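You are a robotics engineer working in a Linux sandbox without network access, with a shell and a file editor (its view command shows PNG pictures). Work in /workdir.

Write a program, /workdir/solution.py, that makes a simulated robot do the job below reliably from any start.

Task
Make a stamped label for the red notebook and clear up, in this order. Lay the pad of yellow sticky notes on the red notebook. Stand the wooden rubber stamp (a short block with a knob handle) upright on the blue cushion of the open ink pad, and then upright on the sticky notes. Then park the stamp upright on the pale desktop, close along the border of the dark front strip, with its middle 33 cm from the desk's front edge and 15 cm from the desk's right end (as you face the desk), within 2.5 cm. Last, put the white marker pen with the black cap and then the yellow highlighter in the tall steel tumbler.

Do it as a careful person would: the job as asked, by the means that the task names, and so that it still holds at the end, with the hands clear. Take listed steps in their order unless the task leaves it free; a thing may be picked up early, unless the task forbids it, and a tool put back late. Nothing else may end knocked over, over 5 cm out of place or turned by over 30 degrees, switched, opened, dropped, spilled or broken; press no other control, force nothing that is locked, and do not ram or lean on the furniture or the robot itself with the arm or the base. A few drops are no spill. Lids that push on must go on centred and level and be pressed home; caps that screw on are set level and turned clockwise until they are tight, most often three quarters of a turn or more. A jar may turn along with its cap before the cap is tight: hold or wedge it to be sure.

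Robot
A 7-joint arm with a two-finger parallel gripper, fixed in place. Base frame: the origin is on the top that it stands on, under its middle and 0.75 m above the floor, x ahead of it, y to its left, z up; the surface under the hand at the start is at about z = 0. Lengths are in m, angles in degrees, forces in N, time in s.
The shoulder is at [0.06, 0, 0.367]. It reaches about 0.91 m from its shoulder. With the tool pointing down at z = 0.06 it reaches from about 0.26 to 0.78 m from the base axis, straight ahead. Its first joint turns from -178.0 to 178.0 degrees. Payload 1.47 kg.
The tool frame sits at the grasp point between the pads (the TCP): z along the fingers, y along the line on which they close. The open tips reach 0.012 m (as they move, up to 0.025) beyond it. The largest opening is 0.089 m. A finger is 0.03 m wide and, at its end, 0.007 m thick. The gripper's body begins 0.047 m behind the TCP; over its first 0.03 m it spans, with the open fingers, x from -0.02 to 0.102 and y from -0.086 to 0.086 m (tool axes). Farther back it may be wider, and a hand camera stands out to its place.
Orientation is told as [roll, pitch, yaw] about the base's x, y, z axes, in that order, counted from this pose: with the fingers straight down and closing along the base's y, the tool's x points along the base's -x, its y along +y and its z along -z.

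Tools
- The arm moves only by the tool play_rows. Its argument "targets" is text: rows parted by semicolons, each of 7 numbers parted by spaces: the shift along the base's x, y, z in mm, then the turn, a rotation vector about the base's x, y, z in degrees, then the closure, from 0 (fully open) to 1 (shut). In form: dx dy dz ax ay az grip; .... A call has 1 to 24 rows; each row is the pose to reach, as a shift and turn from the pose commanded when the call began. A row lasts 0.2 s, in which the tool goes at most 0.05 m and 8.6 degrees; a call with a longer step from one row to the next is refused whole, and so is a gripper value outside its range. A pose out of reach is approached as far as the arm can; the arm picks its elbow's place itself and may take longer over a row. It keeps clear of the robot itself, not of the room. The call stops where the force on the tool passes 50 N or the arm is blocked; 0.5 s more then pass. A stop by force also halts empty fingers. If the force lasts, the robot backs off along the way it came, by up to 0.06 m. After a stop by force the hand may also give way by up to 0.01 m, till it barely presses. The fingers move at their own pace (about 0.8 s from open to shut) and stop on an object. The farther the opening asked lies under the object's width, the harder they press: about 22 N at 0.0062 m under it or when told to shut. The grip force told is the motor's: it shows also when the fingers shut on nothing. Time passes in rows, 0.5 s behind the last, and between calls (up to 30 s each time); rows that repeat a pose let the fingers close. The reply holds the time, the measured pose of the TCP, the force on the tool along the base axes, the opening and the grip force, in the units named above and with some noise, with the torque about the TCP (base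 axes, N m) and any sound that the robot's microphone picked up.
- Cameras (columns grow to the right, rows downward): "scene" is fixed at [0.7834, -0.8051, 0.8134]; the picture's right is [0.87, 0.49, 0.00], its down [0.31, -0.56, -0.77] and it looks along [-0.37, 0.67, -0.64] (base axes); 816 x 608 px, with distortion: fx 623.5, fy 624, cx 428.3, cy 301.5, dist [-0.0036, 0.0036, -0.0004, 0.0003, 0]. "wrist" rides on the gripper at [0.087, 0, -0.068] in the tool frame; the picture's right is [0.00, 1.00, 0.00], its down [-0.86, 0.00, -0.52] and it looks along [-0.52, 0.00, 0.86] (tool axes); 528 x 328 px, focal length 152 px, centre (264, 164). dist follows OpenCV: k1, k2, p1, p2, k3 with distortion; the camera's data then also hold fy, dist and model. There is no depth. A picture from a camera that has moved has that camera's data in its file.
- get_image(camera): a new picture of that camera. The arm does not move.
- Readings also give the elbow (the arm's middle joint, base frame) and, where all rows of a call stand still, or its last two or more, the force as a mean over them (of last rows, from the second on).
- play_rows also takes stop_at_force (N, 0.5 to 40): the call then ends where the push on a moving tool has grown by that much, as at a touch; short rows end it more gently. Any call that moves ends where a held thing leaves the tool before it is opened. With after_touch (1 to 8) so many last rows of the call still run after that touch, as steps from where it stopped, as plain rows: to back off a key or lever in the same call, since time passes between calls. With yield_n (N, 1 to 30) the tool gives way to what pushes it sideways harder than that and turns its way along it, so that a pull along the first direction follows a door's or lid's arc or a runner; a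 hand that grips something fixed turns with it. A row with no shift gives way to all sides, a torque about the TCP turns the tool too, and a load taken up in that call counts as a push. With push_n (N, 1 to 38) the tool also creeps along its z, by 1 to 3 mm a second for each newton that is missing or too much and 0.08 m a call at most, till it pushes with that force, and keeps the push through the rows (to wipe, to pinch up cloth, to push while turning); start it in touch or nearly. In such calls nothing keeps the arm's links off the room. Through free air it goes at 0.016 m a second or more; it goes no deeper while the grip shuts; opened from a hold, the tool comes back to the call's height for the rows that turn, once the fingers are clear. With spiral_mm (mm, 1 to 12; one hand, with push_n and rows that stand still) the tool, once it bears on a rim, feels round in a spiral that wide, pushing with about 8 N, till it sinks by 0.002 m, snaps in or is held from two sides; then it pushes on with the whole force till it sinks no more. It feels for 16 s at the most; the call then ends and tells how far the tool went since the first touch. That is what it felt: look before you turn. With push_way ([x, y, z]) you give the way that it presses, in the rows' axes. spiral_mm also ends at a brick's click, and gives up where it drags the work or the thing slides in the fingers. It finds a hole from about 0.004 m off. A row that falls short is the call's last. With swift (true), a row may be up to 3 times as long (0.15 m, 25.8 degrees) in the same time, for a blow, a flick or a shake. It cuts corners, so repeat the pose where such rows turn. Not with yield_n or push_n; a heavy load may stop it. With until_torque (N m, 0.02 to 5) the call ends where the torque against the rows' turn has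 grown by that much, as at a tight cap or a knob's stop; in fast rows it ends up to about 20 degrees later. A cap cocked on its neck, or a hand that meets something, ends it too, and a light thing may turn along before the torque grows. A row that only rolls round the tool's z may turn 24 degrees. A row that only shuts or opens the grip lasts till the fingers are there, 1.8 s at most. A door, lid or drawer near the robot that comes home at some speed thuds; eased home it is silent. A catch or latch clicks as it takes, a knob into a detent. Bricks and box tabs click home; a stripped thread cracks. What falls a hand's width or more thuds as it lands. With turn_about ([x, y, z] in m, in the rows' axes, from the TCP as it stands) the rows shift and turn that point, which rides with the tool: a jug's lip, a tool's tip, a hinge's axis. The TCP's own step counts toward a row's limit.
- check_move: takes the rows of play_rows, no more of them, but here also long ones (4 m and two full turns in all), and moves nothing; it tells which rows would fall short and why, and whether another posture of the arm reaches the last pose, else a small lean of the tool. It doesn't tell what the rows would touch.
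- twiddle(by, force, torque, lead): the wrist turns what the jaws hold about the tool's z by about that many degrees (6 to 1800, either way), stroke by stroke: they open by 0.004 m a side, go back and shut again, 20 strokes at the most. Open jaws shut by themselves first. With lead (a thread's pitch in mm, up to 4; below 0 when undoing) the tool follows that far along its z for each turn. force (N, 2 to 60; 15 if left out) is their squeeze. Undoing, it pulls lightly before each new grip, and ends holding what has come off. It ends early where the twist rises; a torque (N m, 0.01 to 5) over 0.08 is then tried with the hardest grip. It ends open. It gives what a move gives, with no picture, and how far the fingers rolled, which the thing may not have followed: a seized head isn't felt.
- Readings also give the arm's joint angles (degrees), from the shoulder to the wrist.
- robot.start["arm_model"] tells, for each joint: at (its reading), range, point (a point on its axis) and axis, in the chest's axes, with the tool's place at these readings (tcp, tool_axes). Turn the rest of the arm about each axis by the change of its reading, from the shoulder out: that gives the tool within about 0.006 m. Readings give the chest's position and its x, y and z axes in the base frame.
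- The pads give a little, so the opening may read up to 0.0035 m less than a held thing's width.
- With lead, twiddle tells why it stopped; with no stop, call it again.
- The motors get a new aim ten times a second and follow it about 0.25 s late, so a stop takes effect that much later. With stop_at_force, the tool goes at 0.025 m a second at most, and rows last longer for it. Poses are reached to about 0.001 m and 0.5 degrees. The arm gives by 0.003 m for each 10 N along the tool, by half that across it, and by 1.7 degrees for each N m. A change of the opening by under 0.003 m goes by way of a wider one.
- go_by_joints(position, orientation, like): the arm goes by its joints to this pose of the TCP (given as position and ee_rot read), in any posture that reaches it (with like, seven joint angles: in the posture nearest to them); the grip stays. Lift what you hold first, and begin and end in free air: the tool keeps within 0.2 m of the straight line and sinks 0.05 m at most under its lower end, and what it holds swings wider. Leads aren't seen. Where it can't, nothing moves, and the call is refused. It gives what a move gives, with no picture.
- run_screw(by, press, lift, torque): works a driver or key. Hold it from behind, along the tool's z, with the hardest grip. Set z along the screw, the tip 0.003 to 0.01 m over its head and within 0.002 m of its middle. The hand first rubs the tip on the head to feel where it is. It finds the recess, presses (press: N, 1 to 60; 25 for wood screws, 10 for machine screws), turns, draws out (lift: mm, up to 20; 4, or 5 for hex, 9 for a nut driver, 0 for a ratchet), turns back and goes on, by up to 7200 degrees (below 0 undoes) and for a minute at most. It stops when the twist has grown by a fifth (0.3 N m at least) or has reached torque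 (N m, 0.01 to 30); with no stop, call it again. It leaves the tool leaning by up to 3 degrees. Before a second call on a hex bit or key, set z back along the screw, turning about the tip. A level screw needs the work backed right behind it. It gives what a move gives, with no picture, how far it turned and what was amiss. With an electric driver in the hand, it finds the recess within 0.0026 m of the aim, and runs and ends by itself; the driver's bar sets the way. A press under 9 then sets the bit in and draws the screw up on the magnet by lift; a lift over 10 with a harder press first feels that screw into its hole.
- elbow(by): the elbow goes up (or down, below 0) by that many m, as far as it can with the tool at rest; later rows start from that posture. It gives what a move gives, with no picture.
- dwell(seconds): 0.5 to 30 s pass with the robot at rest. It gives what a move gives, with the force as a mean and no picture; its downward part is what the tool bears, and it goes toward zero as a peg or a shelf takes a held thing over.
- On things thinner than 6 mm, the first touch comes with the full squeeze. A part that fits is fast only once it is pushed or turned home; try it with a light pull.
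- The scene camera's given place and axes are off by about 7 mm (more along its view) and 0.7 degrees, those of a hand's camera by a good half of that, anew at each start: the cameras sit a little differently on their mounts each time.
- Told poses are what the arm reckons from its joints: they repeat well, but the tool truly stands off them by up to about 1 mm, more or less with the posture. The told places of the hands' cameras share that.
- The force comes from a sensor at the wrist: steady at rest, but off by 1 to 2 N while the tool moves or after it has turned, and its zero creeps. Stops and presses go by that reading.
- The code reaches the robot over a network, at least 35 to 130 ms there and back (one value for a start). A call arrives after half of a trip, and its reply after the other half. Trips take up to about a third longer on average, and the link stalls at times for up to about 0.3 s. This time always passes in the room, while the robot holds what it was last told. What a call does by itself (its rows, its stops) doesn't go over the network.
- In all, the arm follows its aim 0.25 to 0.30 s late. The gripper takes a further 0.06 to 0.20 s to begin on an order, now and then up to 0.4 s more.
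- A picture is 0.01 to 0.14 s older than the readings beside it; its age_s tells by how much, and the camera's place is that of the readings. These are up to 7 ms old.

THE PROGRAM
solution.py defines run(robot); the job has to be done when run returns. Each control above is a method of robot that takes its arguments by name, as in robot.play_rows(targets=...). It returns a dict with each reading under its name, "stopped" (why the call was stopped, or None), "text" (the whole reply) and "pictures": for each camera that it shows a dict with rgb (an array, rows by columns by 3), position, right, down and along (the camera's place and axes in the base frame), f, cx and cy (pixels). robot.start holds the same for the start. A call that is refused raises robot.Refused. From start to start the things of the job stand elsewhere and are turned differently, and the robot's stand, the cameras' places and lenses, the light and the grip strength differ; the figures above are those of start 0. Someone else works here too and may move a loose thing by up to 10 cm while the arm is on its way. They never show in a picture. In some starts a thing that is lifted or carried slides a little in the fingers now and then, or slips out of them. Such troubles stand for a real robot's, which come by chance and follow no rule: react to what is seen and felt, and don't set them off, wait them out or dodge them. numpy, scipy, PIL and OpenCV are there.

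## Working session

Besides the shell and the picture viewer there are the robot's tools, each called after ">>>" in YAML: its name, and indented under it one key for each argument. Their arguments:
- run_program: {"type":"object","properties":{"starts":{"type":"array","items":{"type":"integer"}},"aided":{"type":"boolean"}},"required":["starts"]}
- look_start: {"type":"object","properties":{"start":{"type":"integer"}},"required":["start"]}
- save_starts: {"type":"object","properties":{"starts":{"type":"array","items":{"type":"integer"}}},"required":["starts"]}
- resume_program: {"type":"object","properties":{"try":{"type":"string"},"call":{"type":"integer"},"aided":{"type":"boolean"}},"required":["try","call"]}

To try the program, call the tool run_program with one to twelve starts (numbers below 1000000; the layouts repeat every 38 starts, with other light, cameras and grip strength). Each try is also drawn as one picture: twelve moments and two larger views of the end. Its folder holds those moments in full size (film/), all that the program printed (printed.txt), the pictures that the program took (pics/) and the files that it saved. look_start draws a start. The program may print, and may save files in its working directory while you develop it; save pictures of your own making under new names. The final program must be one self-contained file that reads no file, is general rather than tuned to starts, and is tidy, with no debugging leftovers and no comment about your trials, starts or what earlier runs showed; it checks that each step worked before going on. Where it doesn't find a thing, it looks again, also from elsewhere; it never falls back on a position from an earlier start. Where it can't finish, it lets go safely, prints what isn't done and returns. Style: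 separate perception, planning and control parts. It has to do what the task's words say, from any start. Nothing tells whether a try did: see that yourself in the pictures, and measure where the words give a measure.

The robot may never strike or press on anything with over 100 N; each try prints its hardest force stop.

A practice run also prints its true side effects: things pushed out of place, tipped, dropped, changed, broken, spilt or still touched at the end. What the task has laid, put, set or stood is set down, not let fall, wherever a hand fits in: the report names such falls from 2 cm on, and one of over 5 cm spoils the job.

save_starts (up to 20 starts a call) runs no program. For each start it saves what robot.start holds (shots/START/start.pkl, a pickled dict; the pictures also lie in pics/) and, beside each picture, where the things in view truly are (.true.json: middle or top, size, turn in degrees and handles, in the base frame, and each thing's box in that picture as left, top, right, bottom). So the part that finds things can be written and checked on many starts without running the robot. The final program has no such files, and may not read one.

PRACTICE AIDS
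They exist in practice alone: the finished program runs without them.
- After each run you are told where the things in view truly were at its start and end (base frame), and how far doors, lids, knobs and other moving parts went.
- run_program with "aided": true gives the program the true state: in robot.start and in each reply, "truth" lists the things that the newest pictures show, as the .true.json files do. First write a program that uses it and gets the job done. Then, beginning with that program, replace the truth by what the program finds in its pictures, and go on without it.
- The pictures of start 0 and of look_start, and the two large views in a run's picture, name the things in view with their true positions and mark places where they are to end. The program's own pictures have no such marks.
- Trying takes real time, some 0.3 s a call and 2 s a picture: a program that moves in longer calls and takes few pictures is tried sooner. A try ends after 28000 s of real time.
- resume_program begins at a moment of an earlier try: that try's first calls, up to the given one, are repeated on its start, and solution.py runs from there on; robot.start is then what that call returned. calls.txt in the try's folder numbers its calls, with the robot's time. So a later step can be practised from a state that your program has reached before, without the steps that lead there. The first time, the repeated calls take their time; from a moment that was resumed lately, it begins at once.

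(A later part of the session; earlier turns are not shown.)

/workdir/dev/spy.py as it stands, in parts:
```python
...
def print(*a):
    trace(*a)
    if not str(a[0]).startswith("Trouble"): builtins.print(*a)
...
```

>>> run_program:
  starts: [336,337,338,340,342,343,344,345,346,347,348,372]
  aided: false

```text
start 336: the program ran to its end; ended at 259 s after 160 calls; force stops 0; side effects: none; picture: runs/056_start336/film.png
truly, at the start (base frame, m): sticky notes middle [0.779, -0.204, 0.005], turned 105.0 degrees; notebook middle [0.474, -0.189, 0.007], turned -2.0 degrees; rubber stamp middle [0.648, -0.281, 0.039], turned 0.0 degrees; ink pad top [0.643, 0.109, 0.014], turned 134.0 degrees; marker pen middle [0.219, 0.036, 0.009], turned -30.0 degrees; steel tumbler middle [0.453, 0.093, 0.08], turned 152.0 degrees; highlighter middle [0.336, -0.35, 0.009], turned 100.0 degrees
truly, at the end (base frame, m): sticky notes middle [0.478, -0.189, 0.018], turned -172.0 degrees; notebook middle [0.474, -0.189, 0.007], turned -2.0 degrees; rubber stamp middle [0.752, -0.059, 0.039], turned -180.0 degrees; ink pad top [0.643, 0.109, 0.014], turned 134.0 degrees; marker pen middle [0.464, 0.095, 0.071], turned 15.0 degrees; steel tumbler middle [0.453, 0.093, 0.08], turned 152.0 degrees; highlighter middle [0.443, 0.087, 0.063], turned -70.0 degrees
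truly, parts that move: black disc case lid turns from 0 (shut) to 170 (open) degrees: -0 at the start, -0 to -0 on the way, -0 at the end; right charger spring contact slides from 0 (shut) to 4 (open) mm: -0 at the start, -0 to -0 on the way, -0 at the end; white disc case lid turns from 0 (shut) to 170 (open) degrees: -0 at the start, -0 to -0 on the way, -0 at the end; left charger spring contact slides from 0 (shut) to 4 (open) mm: -0 at the start, -0 to -0 on the way, -0 at the end; disc write button slides from 0 (shut) to 2 (open) mm: -0 at the start, -0 to -0 on the way, -0 at the end; disc writer lid turns from 0 (shut) to 100 (open) degrees: -0 at the start, -0 to -0 on the way, -0 at the end

start 337: the program ran to its end; ended at 267 s after 171 calls; force stops 0; side effects: none; picture: runs/056_start337/film.png
truly, at the start (base frame, m): sticky notes middle [0.839, -0.277, 0.005], turned 23.0 degrees; notebook middle [0.506, -0.277, 0.007], turned -153.0 degrees; rubber stamp middle [0.635, -0.118, 0.039], turned 0.0 degrees; ink pad top [0.756, 0.055, 0.014], turned -57.0 degrees; desk right wing top [0.1, 0.02, 0.0], turned 0.0 degrees; marker pen middle [0.327, -0.044, 0.009], turned -58.0 degrees; steel tumbler middle [0.515, -0.057, 0.08], turned -10.0 degrees; highlighter middle [0.26, 0.099, 0.009], turned 79.0 degrees; disc write button middle [0.244, 0.2, 0.032], slid to -0.0 (shut 0.0, open 0.002); rechargeable cell middle [0.488, 0.184, 0.007], turned 5.0 degrees; rechargeable cell middle [0.467, 0.199, 0.007], turned -6.0 degrees; rechargeable cell middle [0.523, 0.21, 0.007], turned -9.0 degrees
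truly, at the end (base frame, m): sticky notes middle [0.504, -0.277, 0.018], turned -62.0 degrees; notebook middle [0.506, -0.277, 0.007], turned -153.0 degrees; rubber stamp middle [0.801, -0.059, 0.039], turned 2.0 degrees; ink pad top [0.755, 0.056, 0.014], turned -57.0 degrees; desk right wing top [0.1, 0.02, 0.0], turned 0.0 degrees; marker pen middle [0.528, -0.053, 0.072], turned 7.0 degrees; steel tumbler middle [0.515, -0.057, 0.08], turned -10.0 degrees; highlighter middle [0.502, -0.042, 0.065], turned -71.0 degrees
truly, parts that move: disc write button slides from 0 (shut) to 2 (open) mm: -0 at the start, -0 to -0 on the way, -0 at the end; right charger spring contact slides from 0 (shut) to 4 (open) mm: -0 at the start, -0 to -0 on the way, -0 at the end; black disc case lid turns from 0 (shut) to 170 (open) degrees: -0 at the start, -0 to -0 on the way, -0 at the end; white disc case lid turns from 0 (shut) to 170 (open) degrees: -0 at the start, -0 to -0 on the way, -0 at the end; left charger spring contact slides from 0 (shut) to 4 (open) mm: -0 at the start, -0 to -0 on the way, -0 at the end; disc writer lid turns from 0 (shut) to 100 (open) degrees: -0 at the start, -0 to -0 on the way, -0 at the end

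start 338: the program ran to its end; ended at 271 s after 176 calls; force stops 0; side effects: none; picture: runs/056_start338/film.png
truly, at the start (base frame, m): sticky notes middle [0.492, -0.69, 0.005], turned 62.0 degrees; notebook middle [0.19, -0.565, 0.007], turned -108.0 degrees; rubber stamp middle [0.481, -0.524, 0.039], turned -45.0 degrees; ink pad top [0.592, -0.486, 0.014], turned 26.0 degrees; desk right wing top [0.12, -0.092, 0.0], turned -45.0 degrees; marker pen middle [0.357, -0.237, 0.009], turned 165.0 degrees; steel tumbler middle [0.323, -0.391, 0.08], turned -123.0 degrees; highlighter middle [0.22, -0.146, 0.009], turned 63.0 degrees; rechargeable cell middle [0.506, -0.224, 0.007], turned -51.0 degrees; rechargeable cell middle [0.511, -0.25, 0.007], turned -40.0 degrees; disc write button middle [0.349, -0.066, 0.032], slid to -0.0 (shut 0.0, open 0.002); rechargeable cell middle [0.554, -0.257, 0.007], turned -54.0 degrees; left charger spring contact middle [0.522, -0.089, 0.02], slid to -0.0 (shut 0.0, open 0.004); right charger spring contact middle [0.547, -0.114, 0.02], slid to -0.0 (shut 0.0, open 0.004); battery charger middle [0.523, -0.114, 0.012], turned -45.0 degrees; rechargeable cell middle [0.606, -0.181, 0.007], turned -21.0 degrees
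truly, at the end (base frame, m): sticky notes middle [0.188, -0.568, 0.018], turned -107.0 degrees; notebook middle [0.19, -0.565, 0.007], turned -108.0 degrees; rubber stamp middle [0.561, -0.645, 0.039], turned 135.0 degrees; ink pad top [0.591, -0.485, 0.014], turned 25.0 degrees; desk right wing top [0.12, -0.092, 0.0], turned -45.0 degrees; steel tumbler middle [0.323, -0.391, 0.08], turned -123.0 degrees; highlighter middle [0.336, -0.374, 0.065], turned 55.0 degrees
truly, parts that move: disc write button slides from 0 (shut) to 2 (open) mm: -0 at the start, -0 to -0 on the way, -0 at the end; left charger spring contact slides from 0 (shut) to 4 (open) mm: -0 at the start, -0 to -0 on the way, -0 at the end; right charger spring contact slides from 0 (shut) to 4 (open) mm: -0 at the start, -0 to -0 on the way, -0 at the end; black disc case lid turns from 0 (shut) to 170 (open) degrees: -0 at the start, -0 to -0 on the way, -0 at the end; white disc case lid turns from 0 (shut) to 170 (open) degrees: -0 at the start, -0 to -0 on the way, -0 at the end; disc writer lid turns from 0 (shut) to 100 (open) degrees: -0 at the start, -0 to -0 on the way, -0 at the end

start 340: the program ran to its end; ended at 268 s after 173 calls; force stops 0; side effects: none; picture: runs/056_start340/film.png
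truly, at the start (base frame, m): sticky notes middle [0.786, 0.426, 0.005], turned 115.0 degrees; notebook middle [0.497, 0.125, 0.007], turned -3.0 degrees; rubber stamp middle [0.715, 0.275, 0.039], turned 45.0 degrees; ink pad top [0.479, 0.568, 0.014], turned 98.0 degrees; marker pen middle [0.359, 0.343, 0.009], turned -13.0 degrees; steel tumbler middle [0.274, 0.162, 0.08], turned -132.0 degrees; highlighter middle [0.159, 0.166, 0.009], turned 59.0 degrees
truly, at the end (base frame, m): sticky notes middle [0.502, 0.124, 0.018], turned -3.0 degrees; notebook middle [0.497, 0.125, 0.007], turned -3.0 degrees; rubber stamp middle [0.607, 0.524, 0.039], turned -135.0 degrees; ink pad top [0.479, 0.567, 0.014], turned 98.0 degrees; desk right wing top [0.057, 0.085, 0.0], turned 45.0 degrees; steel tumbler middle [0.274, 0.162, 0.08], turned -132.0 degrees; highlighter middle [0.257, 0.164, 0.065], turned -133.0 degrees
truly, parts that move: disc write button slides from 0 (shut) to 2 (open) mm: -0 at the start, -0 to -0 on the way, -0 at the end; right charger spring contact slides from 0 (shut) to 4 (open) mm: -0 at the start, -0 to -0 on the way, -0 at the end; left charger spring contact slides from 0 (shut) to 4 (open) mm: -0 at the start, -0 to -0 on the way, -0 at the end; white disc case lid turns from 0 (shut) to 170 (open) degrees: -0 at the start, -0 to -0 on the way, -0 at the end; black disc case lid turns from 0 (shut) to 170 (open) degrees: -0 at the start, -0 to -0 on the way, -0 at the end; disc writer lid turns from 0 (shut) to 100 (open) degrees: -0 at the start, -0 to -0 on the way, -0 at the end

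start 342: the program ran to its end; ended at 253 s after 157 calls; force stops 0; side effects: none; picture: runs/056_start342/film.png
truly, at the start (base frame, m): sticky notes middle [0.655, -0.348, 0.005], turned 160.0 degrees; notebook middle [0.453, -0.243, 0.007], turned 99.0 degrees; rubber stamp middle [0.756, -0.152, 0.039], turned 0.0 degrees; ink pad top [0.713, 0.104, 0.014], turned -150.0 degrees; marker pen middle [0.375, 0.082, 0.009], turned -151.0 degrees; steel tumbler middle [0.516, 0.063, 0.08], turned 106.0 degrees; highlighter middle [0.139, -0.174, 0.009], turned -82.0 degrees
truly, at the end (base frame, m): sticky notes middle [0.453, -0.241, 0.018], turned -81.0 degrees; notebook middle [0.453, -0.243, 0.007], turned 99.0 degrees; rubber stamp middle [0.749, -0.058, 0.039], turned 0.0 degrees; ink pad top [0.713, 0.104, 0.014], turned -150.0 degrees; marker pen middle [0.517, 0.062, 0.072], turned -62.0 degrees; steel tumbler middle [0.516, 0.063, 0.08], turned 106.0 degrees; highlighter middle [0.503, 0.076, 0.065], turned 126.0 degrees
truly, parts that move: black disc case lid turns from 0 (shut) to 170 (open) degrees: -0 at the start, -0 to -0 on the way, -0 at the end; right charger spring contact slides from 0 (shut) to 4 (open) mm: -0 at the start, -0 to -0 on the way, -0 at the end; white disc case lid turns from 0 (shut) to 170 (open) degrees: -0 at the start, -0 to -0 on the way, -0 at the end; disc write button slides from 0 (shut) to 2 (open) mm: -0 at the start, -0 to -0 on the way, -0 at the end; disc writer lid turns from 0 (shut) to 100 (open) degrees: -0 at the start, -0 to -0 on the way, -0 at the end; left charger spring contact slides from 0 (shut) to 4 (open) mm: -0 at the start, -0 to -0 on the way, -0 at the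 end

start 343: the program ran to its end; ended at 262 s after 164 calls; force stops 0; side effects: none; picture: runs/056_start343/film.png
truly, at the start (base frame, m): sticky notes middle [0.614, -0.363, 0.005], turned 169.0 degrees; notebook middle [0.58, -0.176, 0.007], turned 32.0 degrees; rubber stamp middle [0.838, -0.18, 0.039], turned 0.0 degrees; ink pad top [0.697, 0.11, 0.014], turned -123.0 degrees; desk right wing top [0.1, 0.02, 0.0], turned 0.0 degrees; marker pen middle [0.559, 0.094, 0.009], turned 55.0 degrees; steel tumbler middle [0.378, 0.123, 0.08], turned 113.0 degrees; highlighter middle [0.293, -0.232, 0.009], turned 83.0 degrees
truly, at the end (base frame, m): sticky notes middle [0.583, -0.175, 0.018], turned -148.0 degrees; notebook middle [0.58, -0.176, 0.007], turned 32.0 degrees; rubber stamp middle [0.803, -0.06, 0.039], turned -179.0 degrees; ink pad top [0.696, 0.11, 0.014], turned -123.0 degrees; desk right wing top [0.1, 0.02, 0.0], turned 0.0 degrees; steel tumbler middle [0.378, 0.123, 0.08], turned 113.0 degrees
truly, parts that move: right charger spring contact slides from 0 (shut) to 4 (open) mm: -0 at the start, -0 to -0 on the way, -0 at the end; disc write button slides from 0 (shut) to 2 (open) mm: -0 at the start, -0 to -0 on the way, -0 at the end; black disc case lid turns from 0 (shut) to 170 (open) degrees: -0 at the start, -0 to -0 on the way, -0 at the end; white disc case lid turns from 0 (shut) to 170 (open) degrees: -0 at the start, -0 to -0 on the way, -0 at the end; left charger spring contact slides from 0 (shut) to 4 (open) mm: -0 at the start, -0 to -0 on the way, -0 at the end; disc writer lid turns from 0 (shut) to 100 (open) degrees: -0 at the start, -0 to -0 on the way, -0 at the end

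start 344: the program ran to its end; ended at 323 s after 203 calls; force stops 0; side effects: none; picture: runs/056_start344/film.png
truly, at the start (base frame, m): sticky notes middle [0.871, -0.123, 0.005], turned 9.0 degrees; notebook middle [0.486, -0.223, 0.007], turned -63.0 degrees; rubber stamp middle [0.844, -0.247, 0.039], turned 0.0 degrees; ink pad top [0.649, 0.071, 0.014], turned -109.0 degrees; desk right wing top [0.1, 0.02, 0.0], turned 0.0 degrees; marker pen middle [0.378, 0.079, 0.009], turned 113.0 degrees; steel tumbler middle [0.524, -0.026, 0.08], turned 124.0 degrees; highlighter middle [0.159, -0.222, 0.009], turned 71.0 degrees
truly, at the end (base frame, m): sticky notes middle [0.49, -0.226, 0.018], turned -63.0 degrees; notebook middle [0.486, -0.223, 0.007], turned -63.0 degrees; rubber stamp middle [0.801, -0.058, 0.039], turned -180.0 degrees; ink pad top [0.649, 0.071, 0.014], turned -109.0 degrees; desk right wing top [0.1, 0.02, 0.0], turned 0.0 degrees; marker pen middle [0.526, -0.027, 0.072], turned -53.0 degrees; steel tumbler middle [0.524, -0.026, 0.08], turned 124.0 degrees
truly, parts that move: right charger spring contact slides from 0 (shut) to 4 (open) mm: -0 at the start, -0 to -0 on the way, -0 at the end; disc write button slides from 0 (shut) to 2 (open) mm: -0 at the start, -0 to -0 on the way, -0 at the end; white disc case lid turns from 0 (shut) to 170 (open) degrees: -0 at the start, -0 to -0 on the way, -0 at the end; black disc case lid turns from 0 (shut) to 170 (open) degrees: -0 at the start, -0 to -0 on the way, -0 at the end; left charger spring contact slides from 0 (shut) to 4 (open) mm: -0 at the start, -0 to -0 on the way, -0 at the end; disc writer lid turns from 0 (shut) to 100 (open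) degrees: -0 at the start, -0 to -0 on the way, -0 at the end
Trouble: the sticky notes slipped out of the fingers.
Trouble: the rubber stamp slipped out of the fingers.
Trouble: the highlighter slipped out of the fingers.

start 345: the program ran to its end; ended at 281 s after 174 calls; force stops 0; side effects: none; picture: runs/056_start345/film.png
truly, at the start (base frame, m): sticky notes middle [0.888, -0.133, 0.005], turned -98.0 degrees; notebook middle [0.556, -0.139, 0.007], turned -115.0 degrees; rubber stamp middle [0.752, -0.175, 0.039], turned 0.0 degrees; ink pad top [0.693, 0.027, 0.014], turned -3.0 degrees; desk right wing top [0.1, 0.02, 0.0], turned 0.0 degrees; marker pen middle [0.273, 0.06, 0.009], turned 151.0 degrees; steel tumbler middle [0.506, 0.037, 0.08], turned -104.0 degrees; highlighter middle [0.233, -0.301, 0.009], turned 132.0 degrees
truly, at the end (base frame, m): sticky notes middle [0.555, -0.142, 0.018], turned 145.0 degrees; notebook middle [0.556, -0.139, 0.007], turned -115.0 degrees; rubber stamp middle [0.799, -0.058, 0.039], turned 0.0 degrees; ink pad top [0.693, 0.028, 0.014], turned -3.0 degrees; desk right wing top [0.1, 0.02, 0.0], turned 0.0 degrees; marker pen middle [0.506, 0.041, 0.072], turned 62.0 degrees; steel tumbler middle [0.506, 0.037, 0.08], turned -104.0 degrees; highlighter middle [0.49, 0.053, 0.065], turned 102.0 degrees
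truly, parts that move: right charger spring contact slides from 0 (shut) to 4 (open) mm: -0 at the start, -0 to -0 on the way, -0 at the end; disc write button slides from 0 (shut) to 2 (open) mm: -0 at the start, -0 to -0 on the way, -0 at the end; white disc case lid turns from 0 (shut) to 170 (open) degrees: -0 at the start, -0 to -0 on the way, -0 at the end; black disc case lid turns from 0 (shut) to 170 (open) degrees: -0 at the start, -0 to -0 on the way, -0 at the end; disc writer lid turns from 0 (shut) to 100 (open) degrees: -0 at the start, -0 to -0 on the way, -0 at the end; left charger spring contact slides from 0 (shut) to 4 (open) mm: -0 at the start, -0 to -0 on the way, -0 at the end

start 346: the program ran to its end; ended at 311 s after 192 calls; force stops 0; side effects: none; picture: runs/056_start346/film.png
truly, at the start (base frame, m): sticky notes middle [0.73, -0.114, 0.005], turned 157.0 degrees; notebook middle [0.536, -0.168, 0.007], turned -135.0 degrees; rubber stamp middle [0.688, -0.333, 0.039], turned 0.0 degrees; ink pad top [0.853, 0.09, 0.014], turned -114.0 degrees; desk right wing top [0.15, 0.02, 0.0], turned 0.0 degrees; marker pen middle [0.313, 0.088, 0.009], turned -140.0 degrees; steel tumbler middle [0.618, 0.112, 0.08], turned -120.0 degrees; highlighter middle [0.201, -0.196, 0.009], turned 89.0 degrees
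truly, at the end (base frame, m): sticky notes middle [0.536, -0.171, 0.018], turned 135.0 degrees; notebook middle [0.536, -0.168, 0.007], turned -135.0 degrees; rubber stamp middle [0.85, -0.06, 0.039], turned -177.0 degrees; ink pad top [0.853, 0.09, 0.014], turned -114.0 degrees; desk right wing top [0.15, 0.02, 0.0], turned 0.0 degrees; steel tumbler middle [0.618, 0.112, 0.08], turned -119.0 degrees
truly, parts that move: disc write button slides from 0 (shut) to 2 (open) mm: -0 at the start, -0 to -0 on the way, -0 at the end; right charger spring contact slides from 0 (shut) to 4 (open) mm: -0 at the start, -0 to -0 on the way, -0 at the end; left charger spring contact slides from 0 (shut) to 4 (open) mm: -0 at the start, -0 to -0 on the way, -0 at the end; black disc case lid turns from 0 (shut) to 170 (open) degrees: -0 at the start, -0 to -0 on the way, -0 at the end; white disc case lid turns from 0 (shut) to 170 (open) degrees: -0 at the start, -0 to -0 on the way, -0 at the end; disc writer lid turns from 0 (shut) to 100 (open) degrees: -0 at the start, -0 to -0 on the way, -0 at the end
Trouble: the sticky notes slipped out of the fingers.
Trouble: the highlighter slipped out of the fingers.

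start 347: the program ran to its end; ended at 254 s after 159 calls; force stops 0; side effects: none; picture: runs/056_start347/film.png
truly, at the start (base frame, m): sticky notes middle [0.742, -0.35, 0.005], turned -91.0 degrees; notebook middle [0.571, -0.221, 0.007], turned -162.0 degrees; rubber stamp middle [0.776, -0.262, 0.039], turned 0.0 degrees; ink pad top [0.873, 0.07, 0.014], turned 82.0 degrees; desk right wing top [0.15, 0.02, 0.0], turned 0.0 degrees; marker pen middle [0.442, -0.014, 0.009], turned 179.0 degrees; steel tumbler middle [0.577, 0.017, 0.08], turned 97.0 degrees; highlighter middle [0.325, -0.083, 0.009], turned -10.0 degrees; disc write button middle [0.294, 0.2, 0.032], slid to -0.0 (shut 0.0, open 0.002); rechargeable cell middle [0.517, 0.199, 0.007], turned -6.0 degrees; rechargeable cell middle [0.538, 0.184, 0.007], turned 5.0 degrees; disc writer lid middle [0.24, 0.293, 0.048], turned to -0.0 degrees (shut 0.0, open 100.0); rechargeable cell middle [0.573, 0.21, 0.007], turned -9.0 degrees; left charger spring contact middle [0.432, 0.306, 0.02], slid to -0.0 (shut 0.0, open 0.004); battery charger middle [0.45, 0.289, 0.012], turned 0.0 degrees; right charger spring contact middle [0.468, 0.306, 0.02], slid to -0.0 (shut 0.0, open 0.004)
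truly, at the end (base frame, m): sticky notes middle [0.568, -0.223, 0.018], turned 8.0 degrees; notebook middle [0.571, -0.221, 0.007], turned -162.0 degrees; rubber stamp middle [0.85, -0.057, 0.039], turned 180.0 degrees; ink pad top [0.873, 0.07, 0.014], turned 82.0 degrees; desk right wing top [0.15, 0.02, 0.0], turned 0.0 degrees; marker pen middle [0.589, 0.019, 0.072], turned 28.0 degrees; steel tumbler middle [0.577, 0.017, 0.08], turned 97.0 degrees
truly, parts that move: disc write button slides from 0 (shut) to 2 (open) mm: -0 at the start, -0 to -0 on the way, -0 at the end; disc writer lid turns from 0 (shut) to 100 (open) degrees: -0 at the start, -0 to -0 on the way, -0 at the end; left charger spring contact slides from 0 (shut) to 4 (open) mm: -0 at the start, -0 to -0 on the way, -0 at the end; right charger spring contact slides from 0 (shut) to 4 (open) mm: -0 at the start, -0 to -0 on the way, -0 at the end; black disc case lid turns from 0 (shut) to 170 (open) degrees: -0 at the start, -0 to -0 on the way, -0 at the end; white disc case lid turns from 0 (shut) to 170 (open) degrees: -0 at the start, -0 to -0 on the way, -0 at the end

start 348: the program ran to its end; ended at 274 s after 178 calls; force stops 0; side effects: none; picture: runs/056_start348/film.png
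truly, at the start (base frame, m): sticky notes middle [0.84, -0.233, 0.005], turned -35.0 degrees; notebook middle [0.642, -0.182, 0.007], turned 174.0 degrees; rubber stamp middle [0.783, -0.077, 0.039], turned 0.0 degrees; ink pad top [0.609, 0.074, 0.014], turned -164.0 degrees; desk right wing top [0.1, 0.02, 0.0], turned 0.0 degrees; marker pen middle [0.231, -0.015, 0.009], turned 64.0 degrees; steel tumbler middle [0.337, 0.128, 0.08], turned 37.0 degrees; highlighter middle [0.278, -0.16, 0.009], turned 96.0 degrees
truly, at the end (base frame, m): sticky notes middle [0.639, -0.182, 0.018], turned -106.0 degrees; notebook middle [0.642, -0.182, 0.007], turned 174.0 degrees; rubber stamp middle [0.803, -0.058, 0.039], turned 0.0 degrees; ink pad top [0.608, 0.074, 0.014], turned -164.0 degrees; desk right wing top [0.1, 0.02, 0.0], turned 0.0 degrees; marker pen middle [0.329, 0.128, 0.072], turned -75.0 degrees; steel tumbler middle [0.337, 0.128, 0.08], turned 37.0 degrees; highlighter middle [0.336, 0.11, 0.065], turned 130.0 degrees
truly, parts that move: right charger spring contact slides from 0 (shut) to 4 (open) mm: -0 at the start, -0 to -0 on the way, -0 at the end; disc write button slides from 0 (shut) to 2 (open) mm: -0 at the start, -0 to -0 on the way, -0 at the end; black disc case lid turns from 0 (shut) to 170 (open) degrees: -0 at the start, -0 to -0 on the way, -0 at the end; white disc case lid turns from 0 (shut) to 170 (open) degrees: -0 at the start, -0 to -0 on the way, -0 at the end; left charger spring contact slides from 0 (shut) to 4 (open) mm: -0 at the start, -0 to -0 on the way, -0 at the end; disc writer lid turns from 0 (shut) to 100 (open) degrees: -0 at the start, -0 to -0 on the way, -0 at the end

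start 372: the program ran to its end; ended at 376 s after 224 calls; force stops 0; side effects: none; picture: runs/056_start372/film.png
truly, at the start (base frame, m): sticky notes middle [0.775, -0.236, 0.005], turned 23.0 degrees; notebook middle [0.512, -0.157, 0.007], turned 24.0 degrees; rubber stamp middle [0.673, -0.07, 0.039], turned 0.0 degrees; ink pad top [0.697, 0.111, 0.014], turned 170.0 degrees; marker pen middle [0.316, 0.086, 0.009], turned -128.0 degrees; steel tumbler middle [0.496, 0.05, 0.08], turned -173.0 degrees; highlighter middle [0.327, -0.329, 0.009], turned 137.0 degrees
truly, at the end (base frame, m): sticky notes middle [0.515, -0.157, 0.018], turned 105.0 degrees; notebook middle [0.512, -0.157, 0.007], turned 24.0 degrees; rubber stamp middle [0.751, -0.058, 0.039], turned 179.0 degrees; ink pad top [0.695, 0.111, 0.014], turned 171.0 degrees; marker pen middle [0.51, 0.055, 0.072], turned -158.0 degrees; steel tumbler middle [0.496, 0.05, 0.08], turned -173.0 degrees
truly, parts that move: black disc case lid turns from 0 (shut) to 170 (open) degrees: -0 at the start, -0 to -0 on the way, -0 at the end; right charger spring contact slides from 0 (shut) to 4 (open) mm: -0 at the start, -0 to -0 on the way, -0 at the end; white disc case lid turns from 0 (shut) to 170 (open) degrees: -0 at the start, -0 to -0 on the way, -0 at the end; disc write button slides from 0 (shut) to 2 (open) mm: -0 at the start, -0 to -0 on the way, -0 at the end; left charger spring contact slides from 0 (shut) to 4 (open) mm: -0 at the start, -0 to -0 on the way, -0 at the end; disc writer lid turns from 0 (shut) to 100 (open) degrees: -0 at the start, -0 to -0 on the way, -0 at the end
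Trouble: the highlighter met something on its way into the tumbler.
```

```bash
cd /workdir; export OMP_NUM_THREADS=1 OPENBLAS_NUM_THREADS=1
cat > /tmp/ends.txt <<E
336 0.643 0.109 0.478 -0.189 0.453 0.093
337 0.755 0.056 0.504 -0.277 0.515 -0.057
338 0.591 -0.485 0.188 -0.568 0.323 -0.391
340 0.479 0.567 0.502 0.124 0.274 0.162
342 0.713 0.104 0.453 -0.241 0.516 0.063
343 0.696 0.11 0.583 -0.175 0.378 0.123
344 0.649 0.071 0.49 -0.226 0.524 -0.026
345 0.693 0.028 0.555 -0.142 0.506 0.037
346 0.853 0.09 0.536 -0.171 0.618 0.112
347 0.873 0.07 0.568 -0.223 0.577 0.017
348 0.608 0.074 0.639 -0.182 0.337 0.128
372 0.695 0.111 0.515 -0.157 0.496 0.05
E
cd dev; timeout 120 python3 ver.py 056 0 999; cd ..; for d in runs/056_*; do echo "$d: $(cat $d/printed.txt | tr '\n' ' ')"; done; md5sum solution.py runs/056_start372/solution.py
```

```text
runs/056_start336: 
runs/056_start337: 
runs/056_start338: 
runs/056_start340: 
runs/056_start342: 
runs/056_start343: 
runs/056_start344: Trouble: the sticky notes slipped out of the fingers. Trouble: the rubber stamp slipped out of the fingers. Trouble: the highlighter slipped out of the fingers. 
runs/056_start345: 
runs/056_start346: Trouble: the sticky notes slipped out of the fingers. Trouble: the highlighter slipped out of the fingers. 
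runs/056_start347: 
runs/056_start348: 
runs/056_start372: Trouble: the highlighter met something on its way into the tumbler. 
a11d271c96a69651dbff81b53c0511d0  solution.py
a11d271c96a69651dbff81b53c0511d0  runs/056_start372/solution.py
```

View /tmp/ver.jpg

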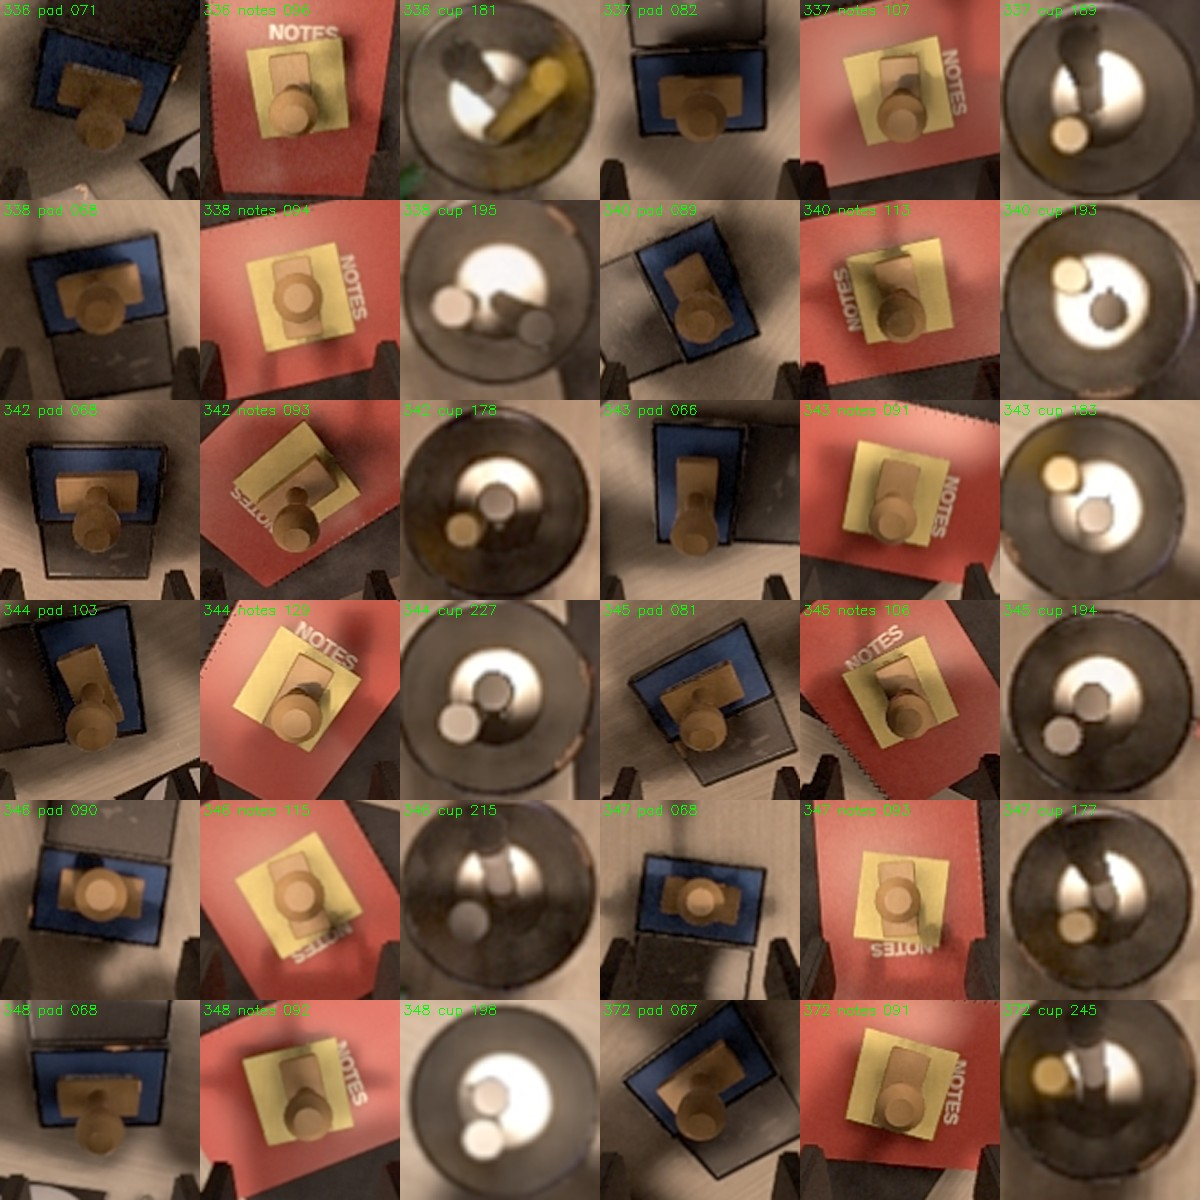

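View /workdir/runs/056_start372/film.png

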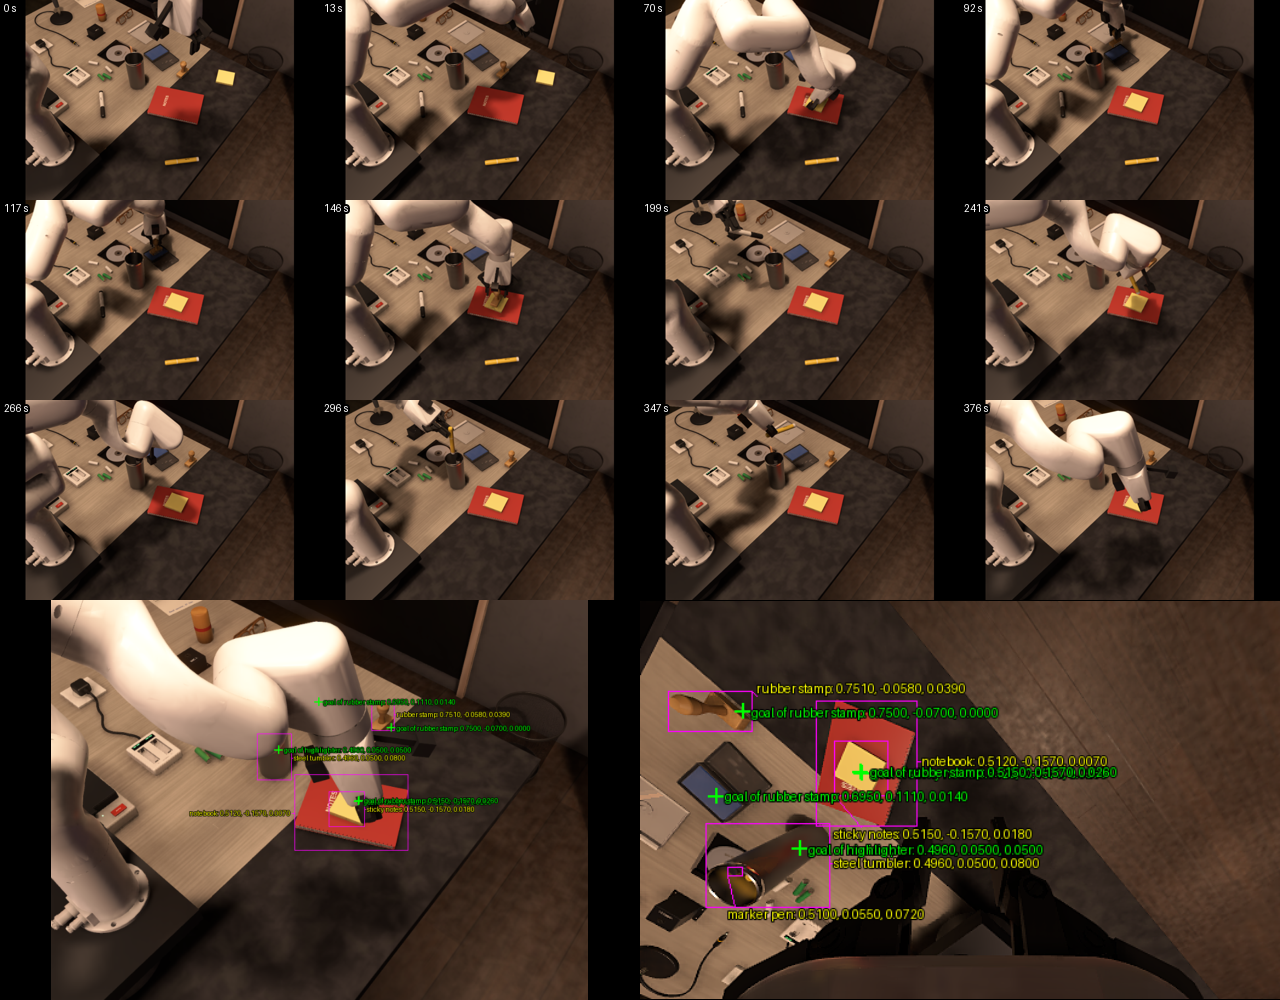

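```bash
cd /workdir; python3 - <<'E'
import numpy as np
# start: (end x, end y, desk turn, goal x along the desk = right wing's x + 0.70)
R={336:(.752,-.059,0,.75),337:(.801,-.059,0,.8),338:(.561,-.645,-45,.85),340:(.607,.524,45,.8),342:(.749,-.058,0,.75),343:(.803,-.06,0,.8),344:(.801,-.058,0,.8),345:(.799,-.058,0,.8),346:(.85,-.06,0,.85),347:(.85,-.057,0,.85),348:(.803,-.058,0,.8),372:(.751,-.058,0,.75)}
for s,(x,y,a,g) in R.items():
    a=np.radians(a); print(s,'%.1f cm'%(100*np.hypot(x*np.cos(a)+y*np.sin(a)-g,-x*np.sin(a)+y*np.cos(a)+.07)),end='; ')
E
echo; grep -nE "open\(|truth|imwrite|pickle|TODO|debug" solution.py | head; grep -n "^import\|^from\|print(" solution.py; awk 'length>120' solution.py | wc -l; md5sum solution.py
```

```text
336 1.1 cm; 337 1.1 cm; 338 1.1 cm; 340 1.1 cm; 342 1.2 cm; 343 1.0 cm; 344 1.2 cm; 345 1.2 cm; 346 1.0 cm; 347 1.3 cm; 348 1.2 cm; 372 1.2 cm; 
8:import itertools
9:from dataclasses import dataclass, replace
10:from functools import cached_property
12:import cv2
13:import numpy as np
14:from scipy import ndimage
15:from scipy.spatial import ConvexHull
16:from scipy.sparse.csgraph import dijkstra
17:from scipy.spatial.transform import Rotation
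2441:                print(f"Trouble: {trouble}.")
2495:            print(f"Trouble: {trouble}.")
2497:        print(f"Not done: {words}.")
0
a11d271c96a69651dbff81b53c0511d0  solution.py
```

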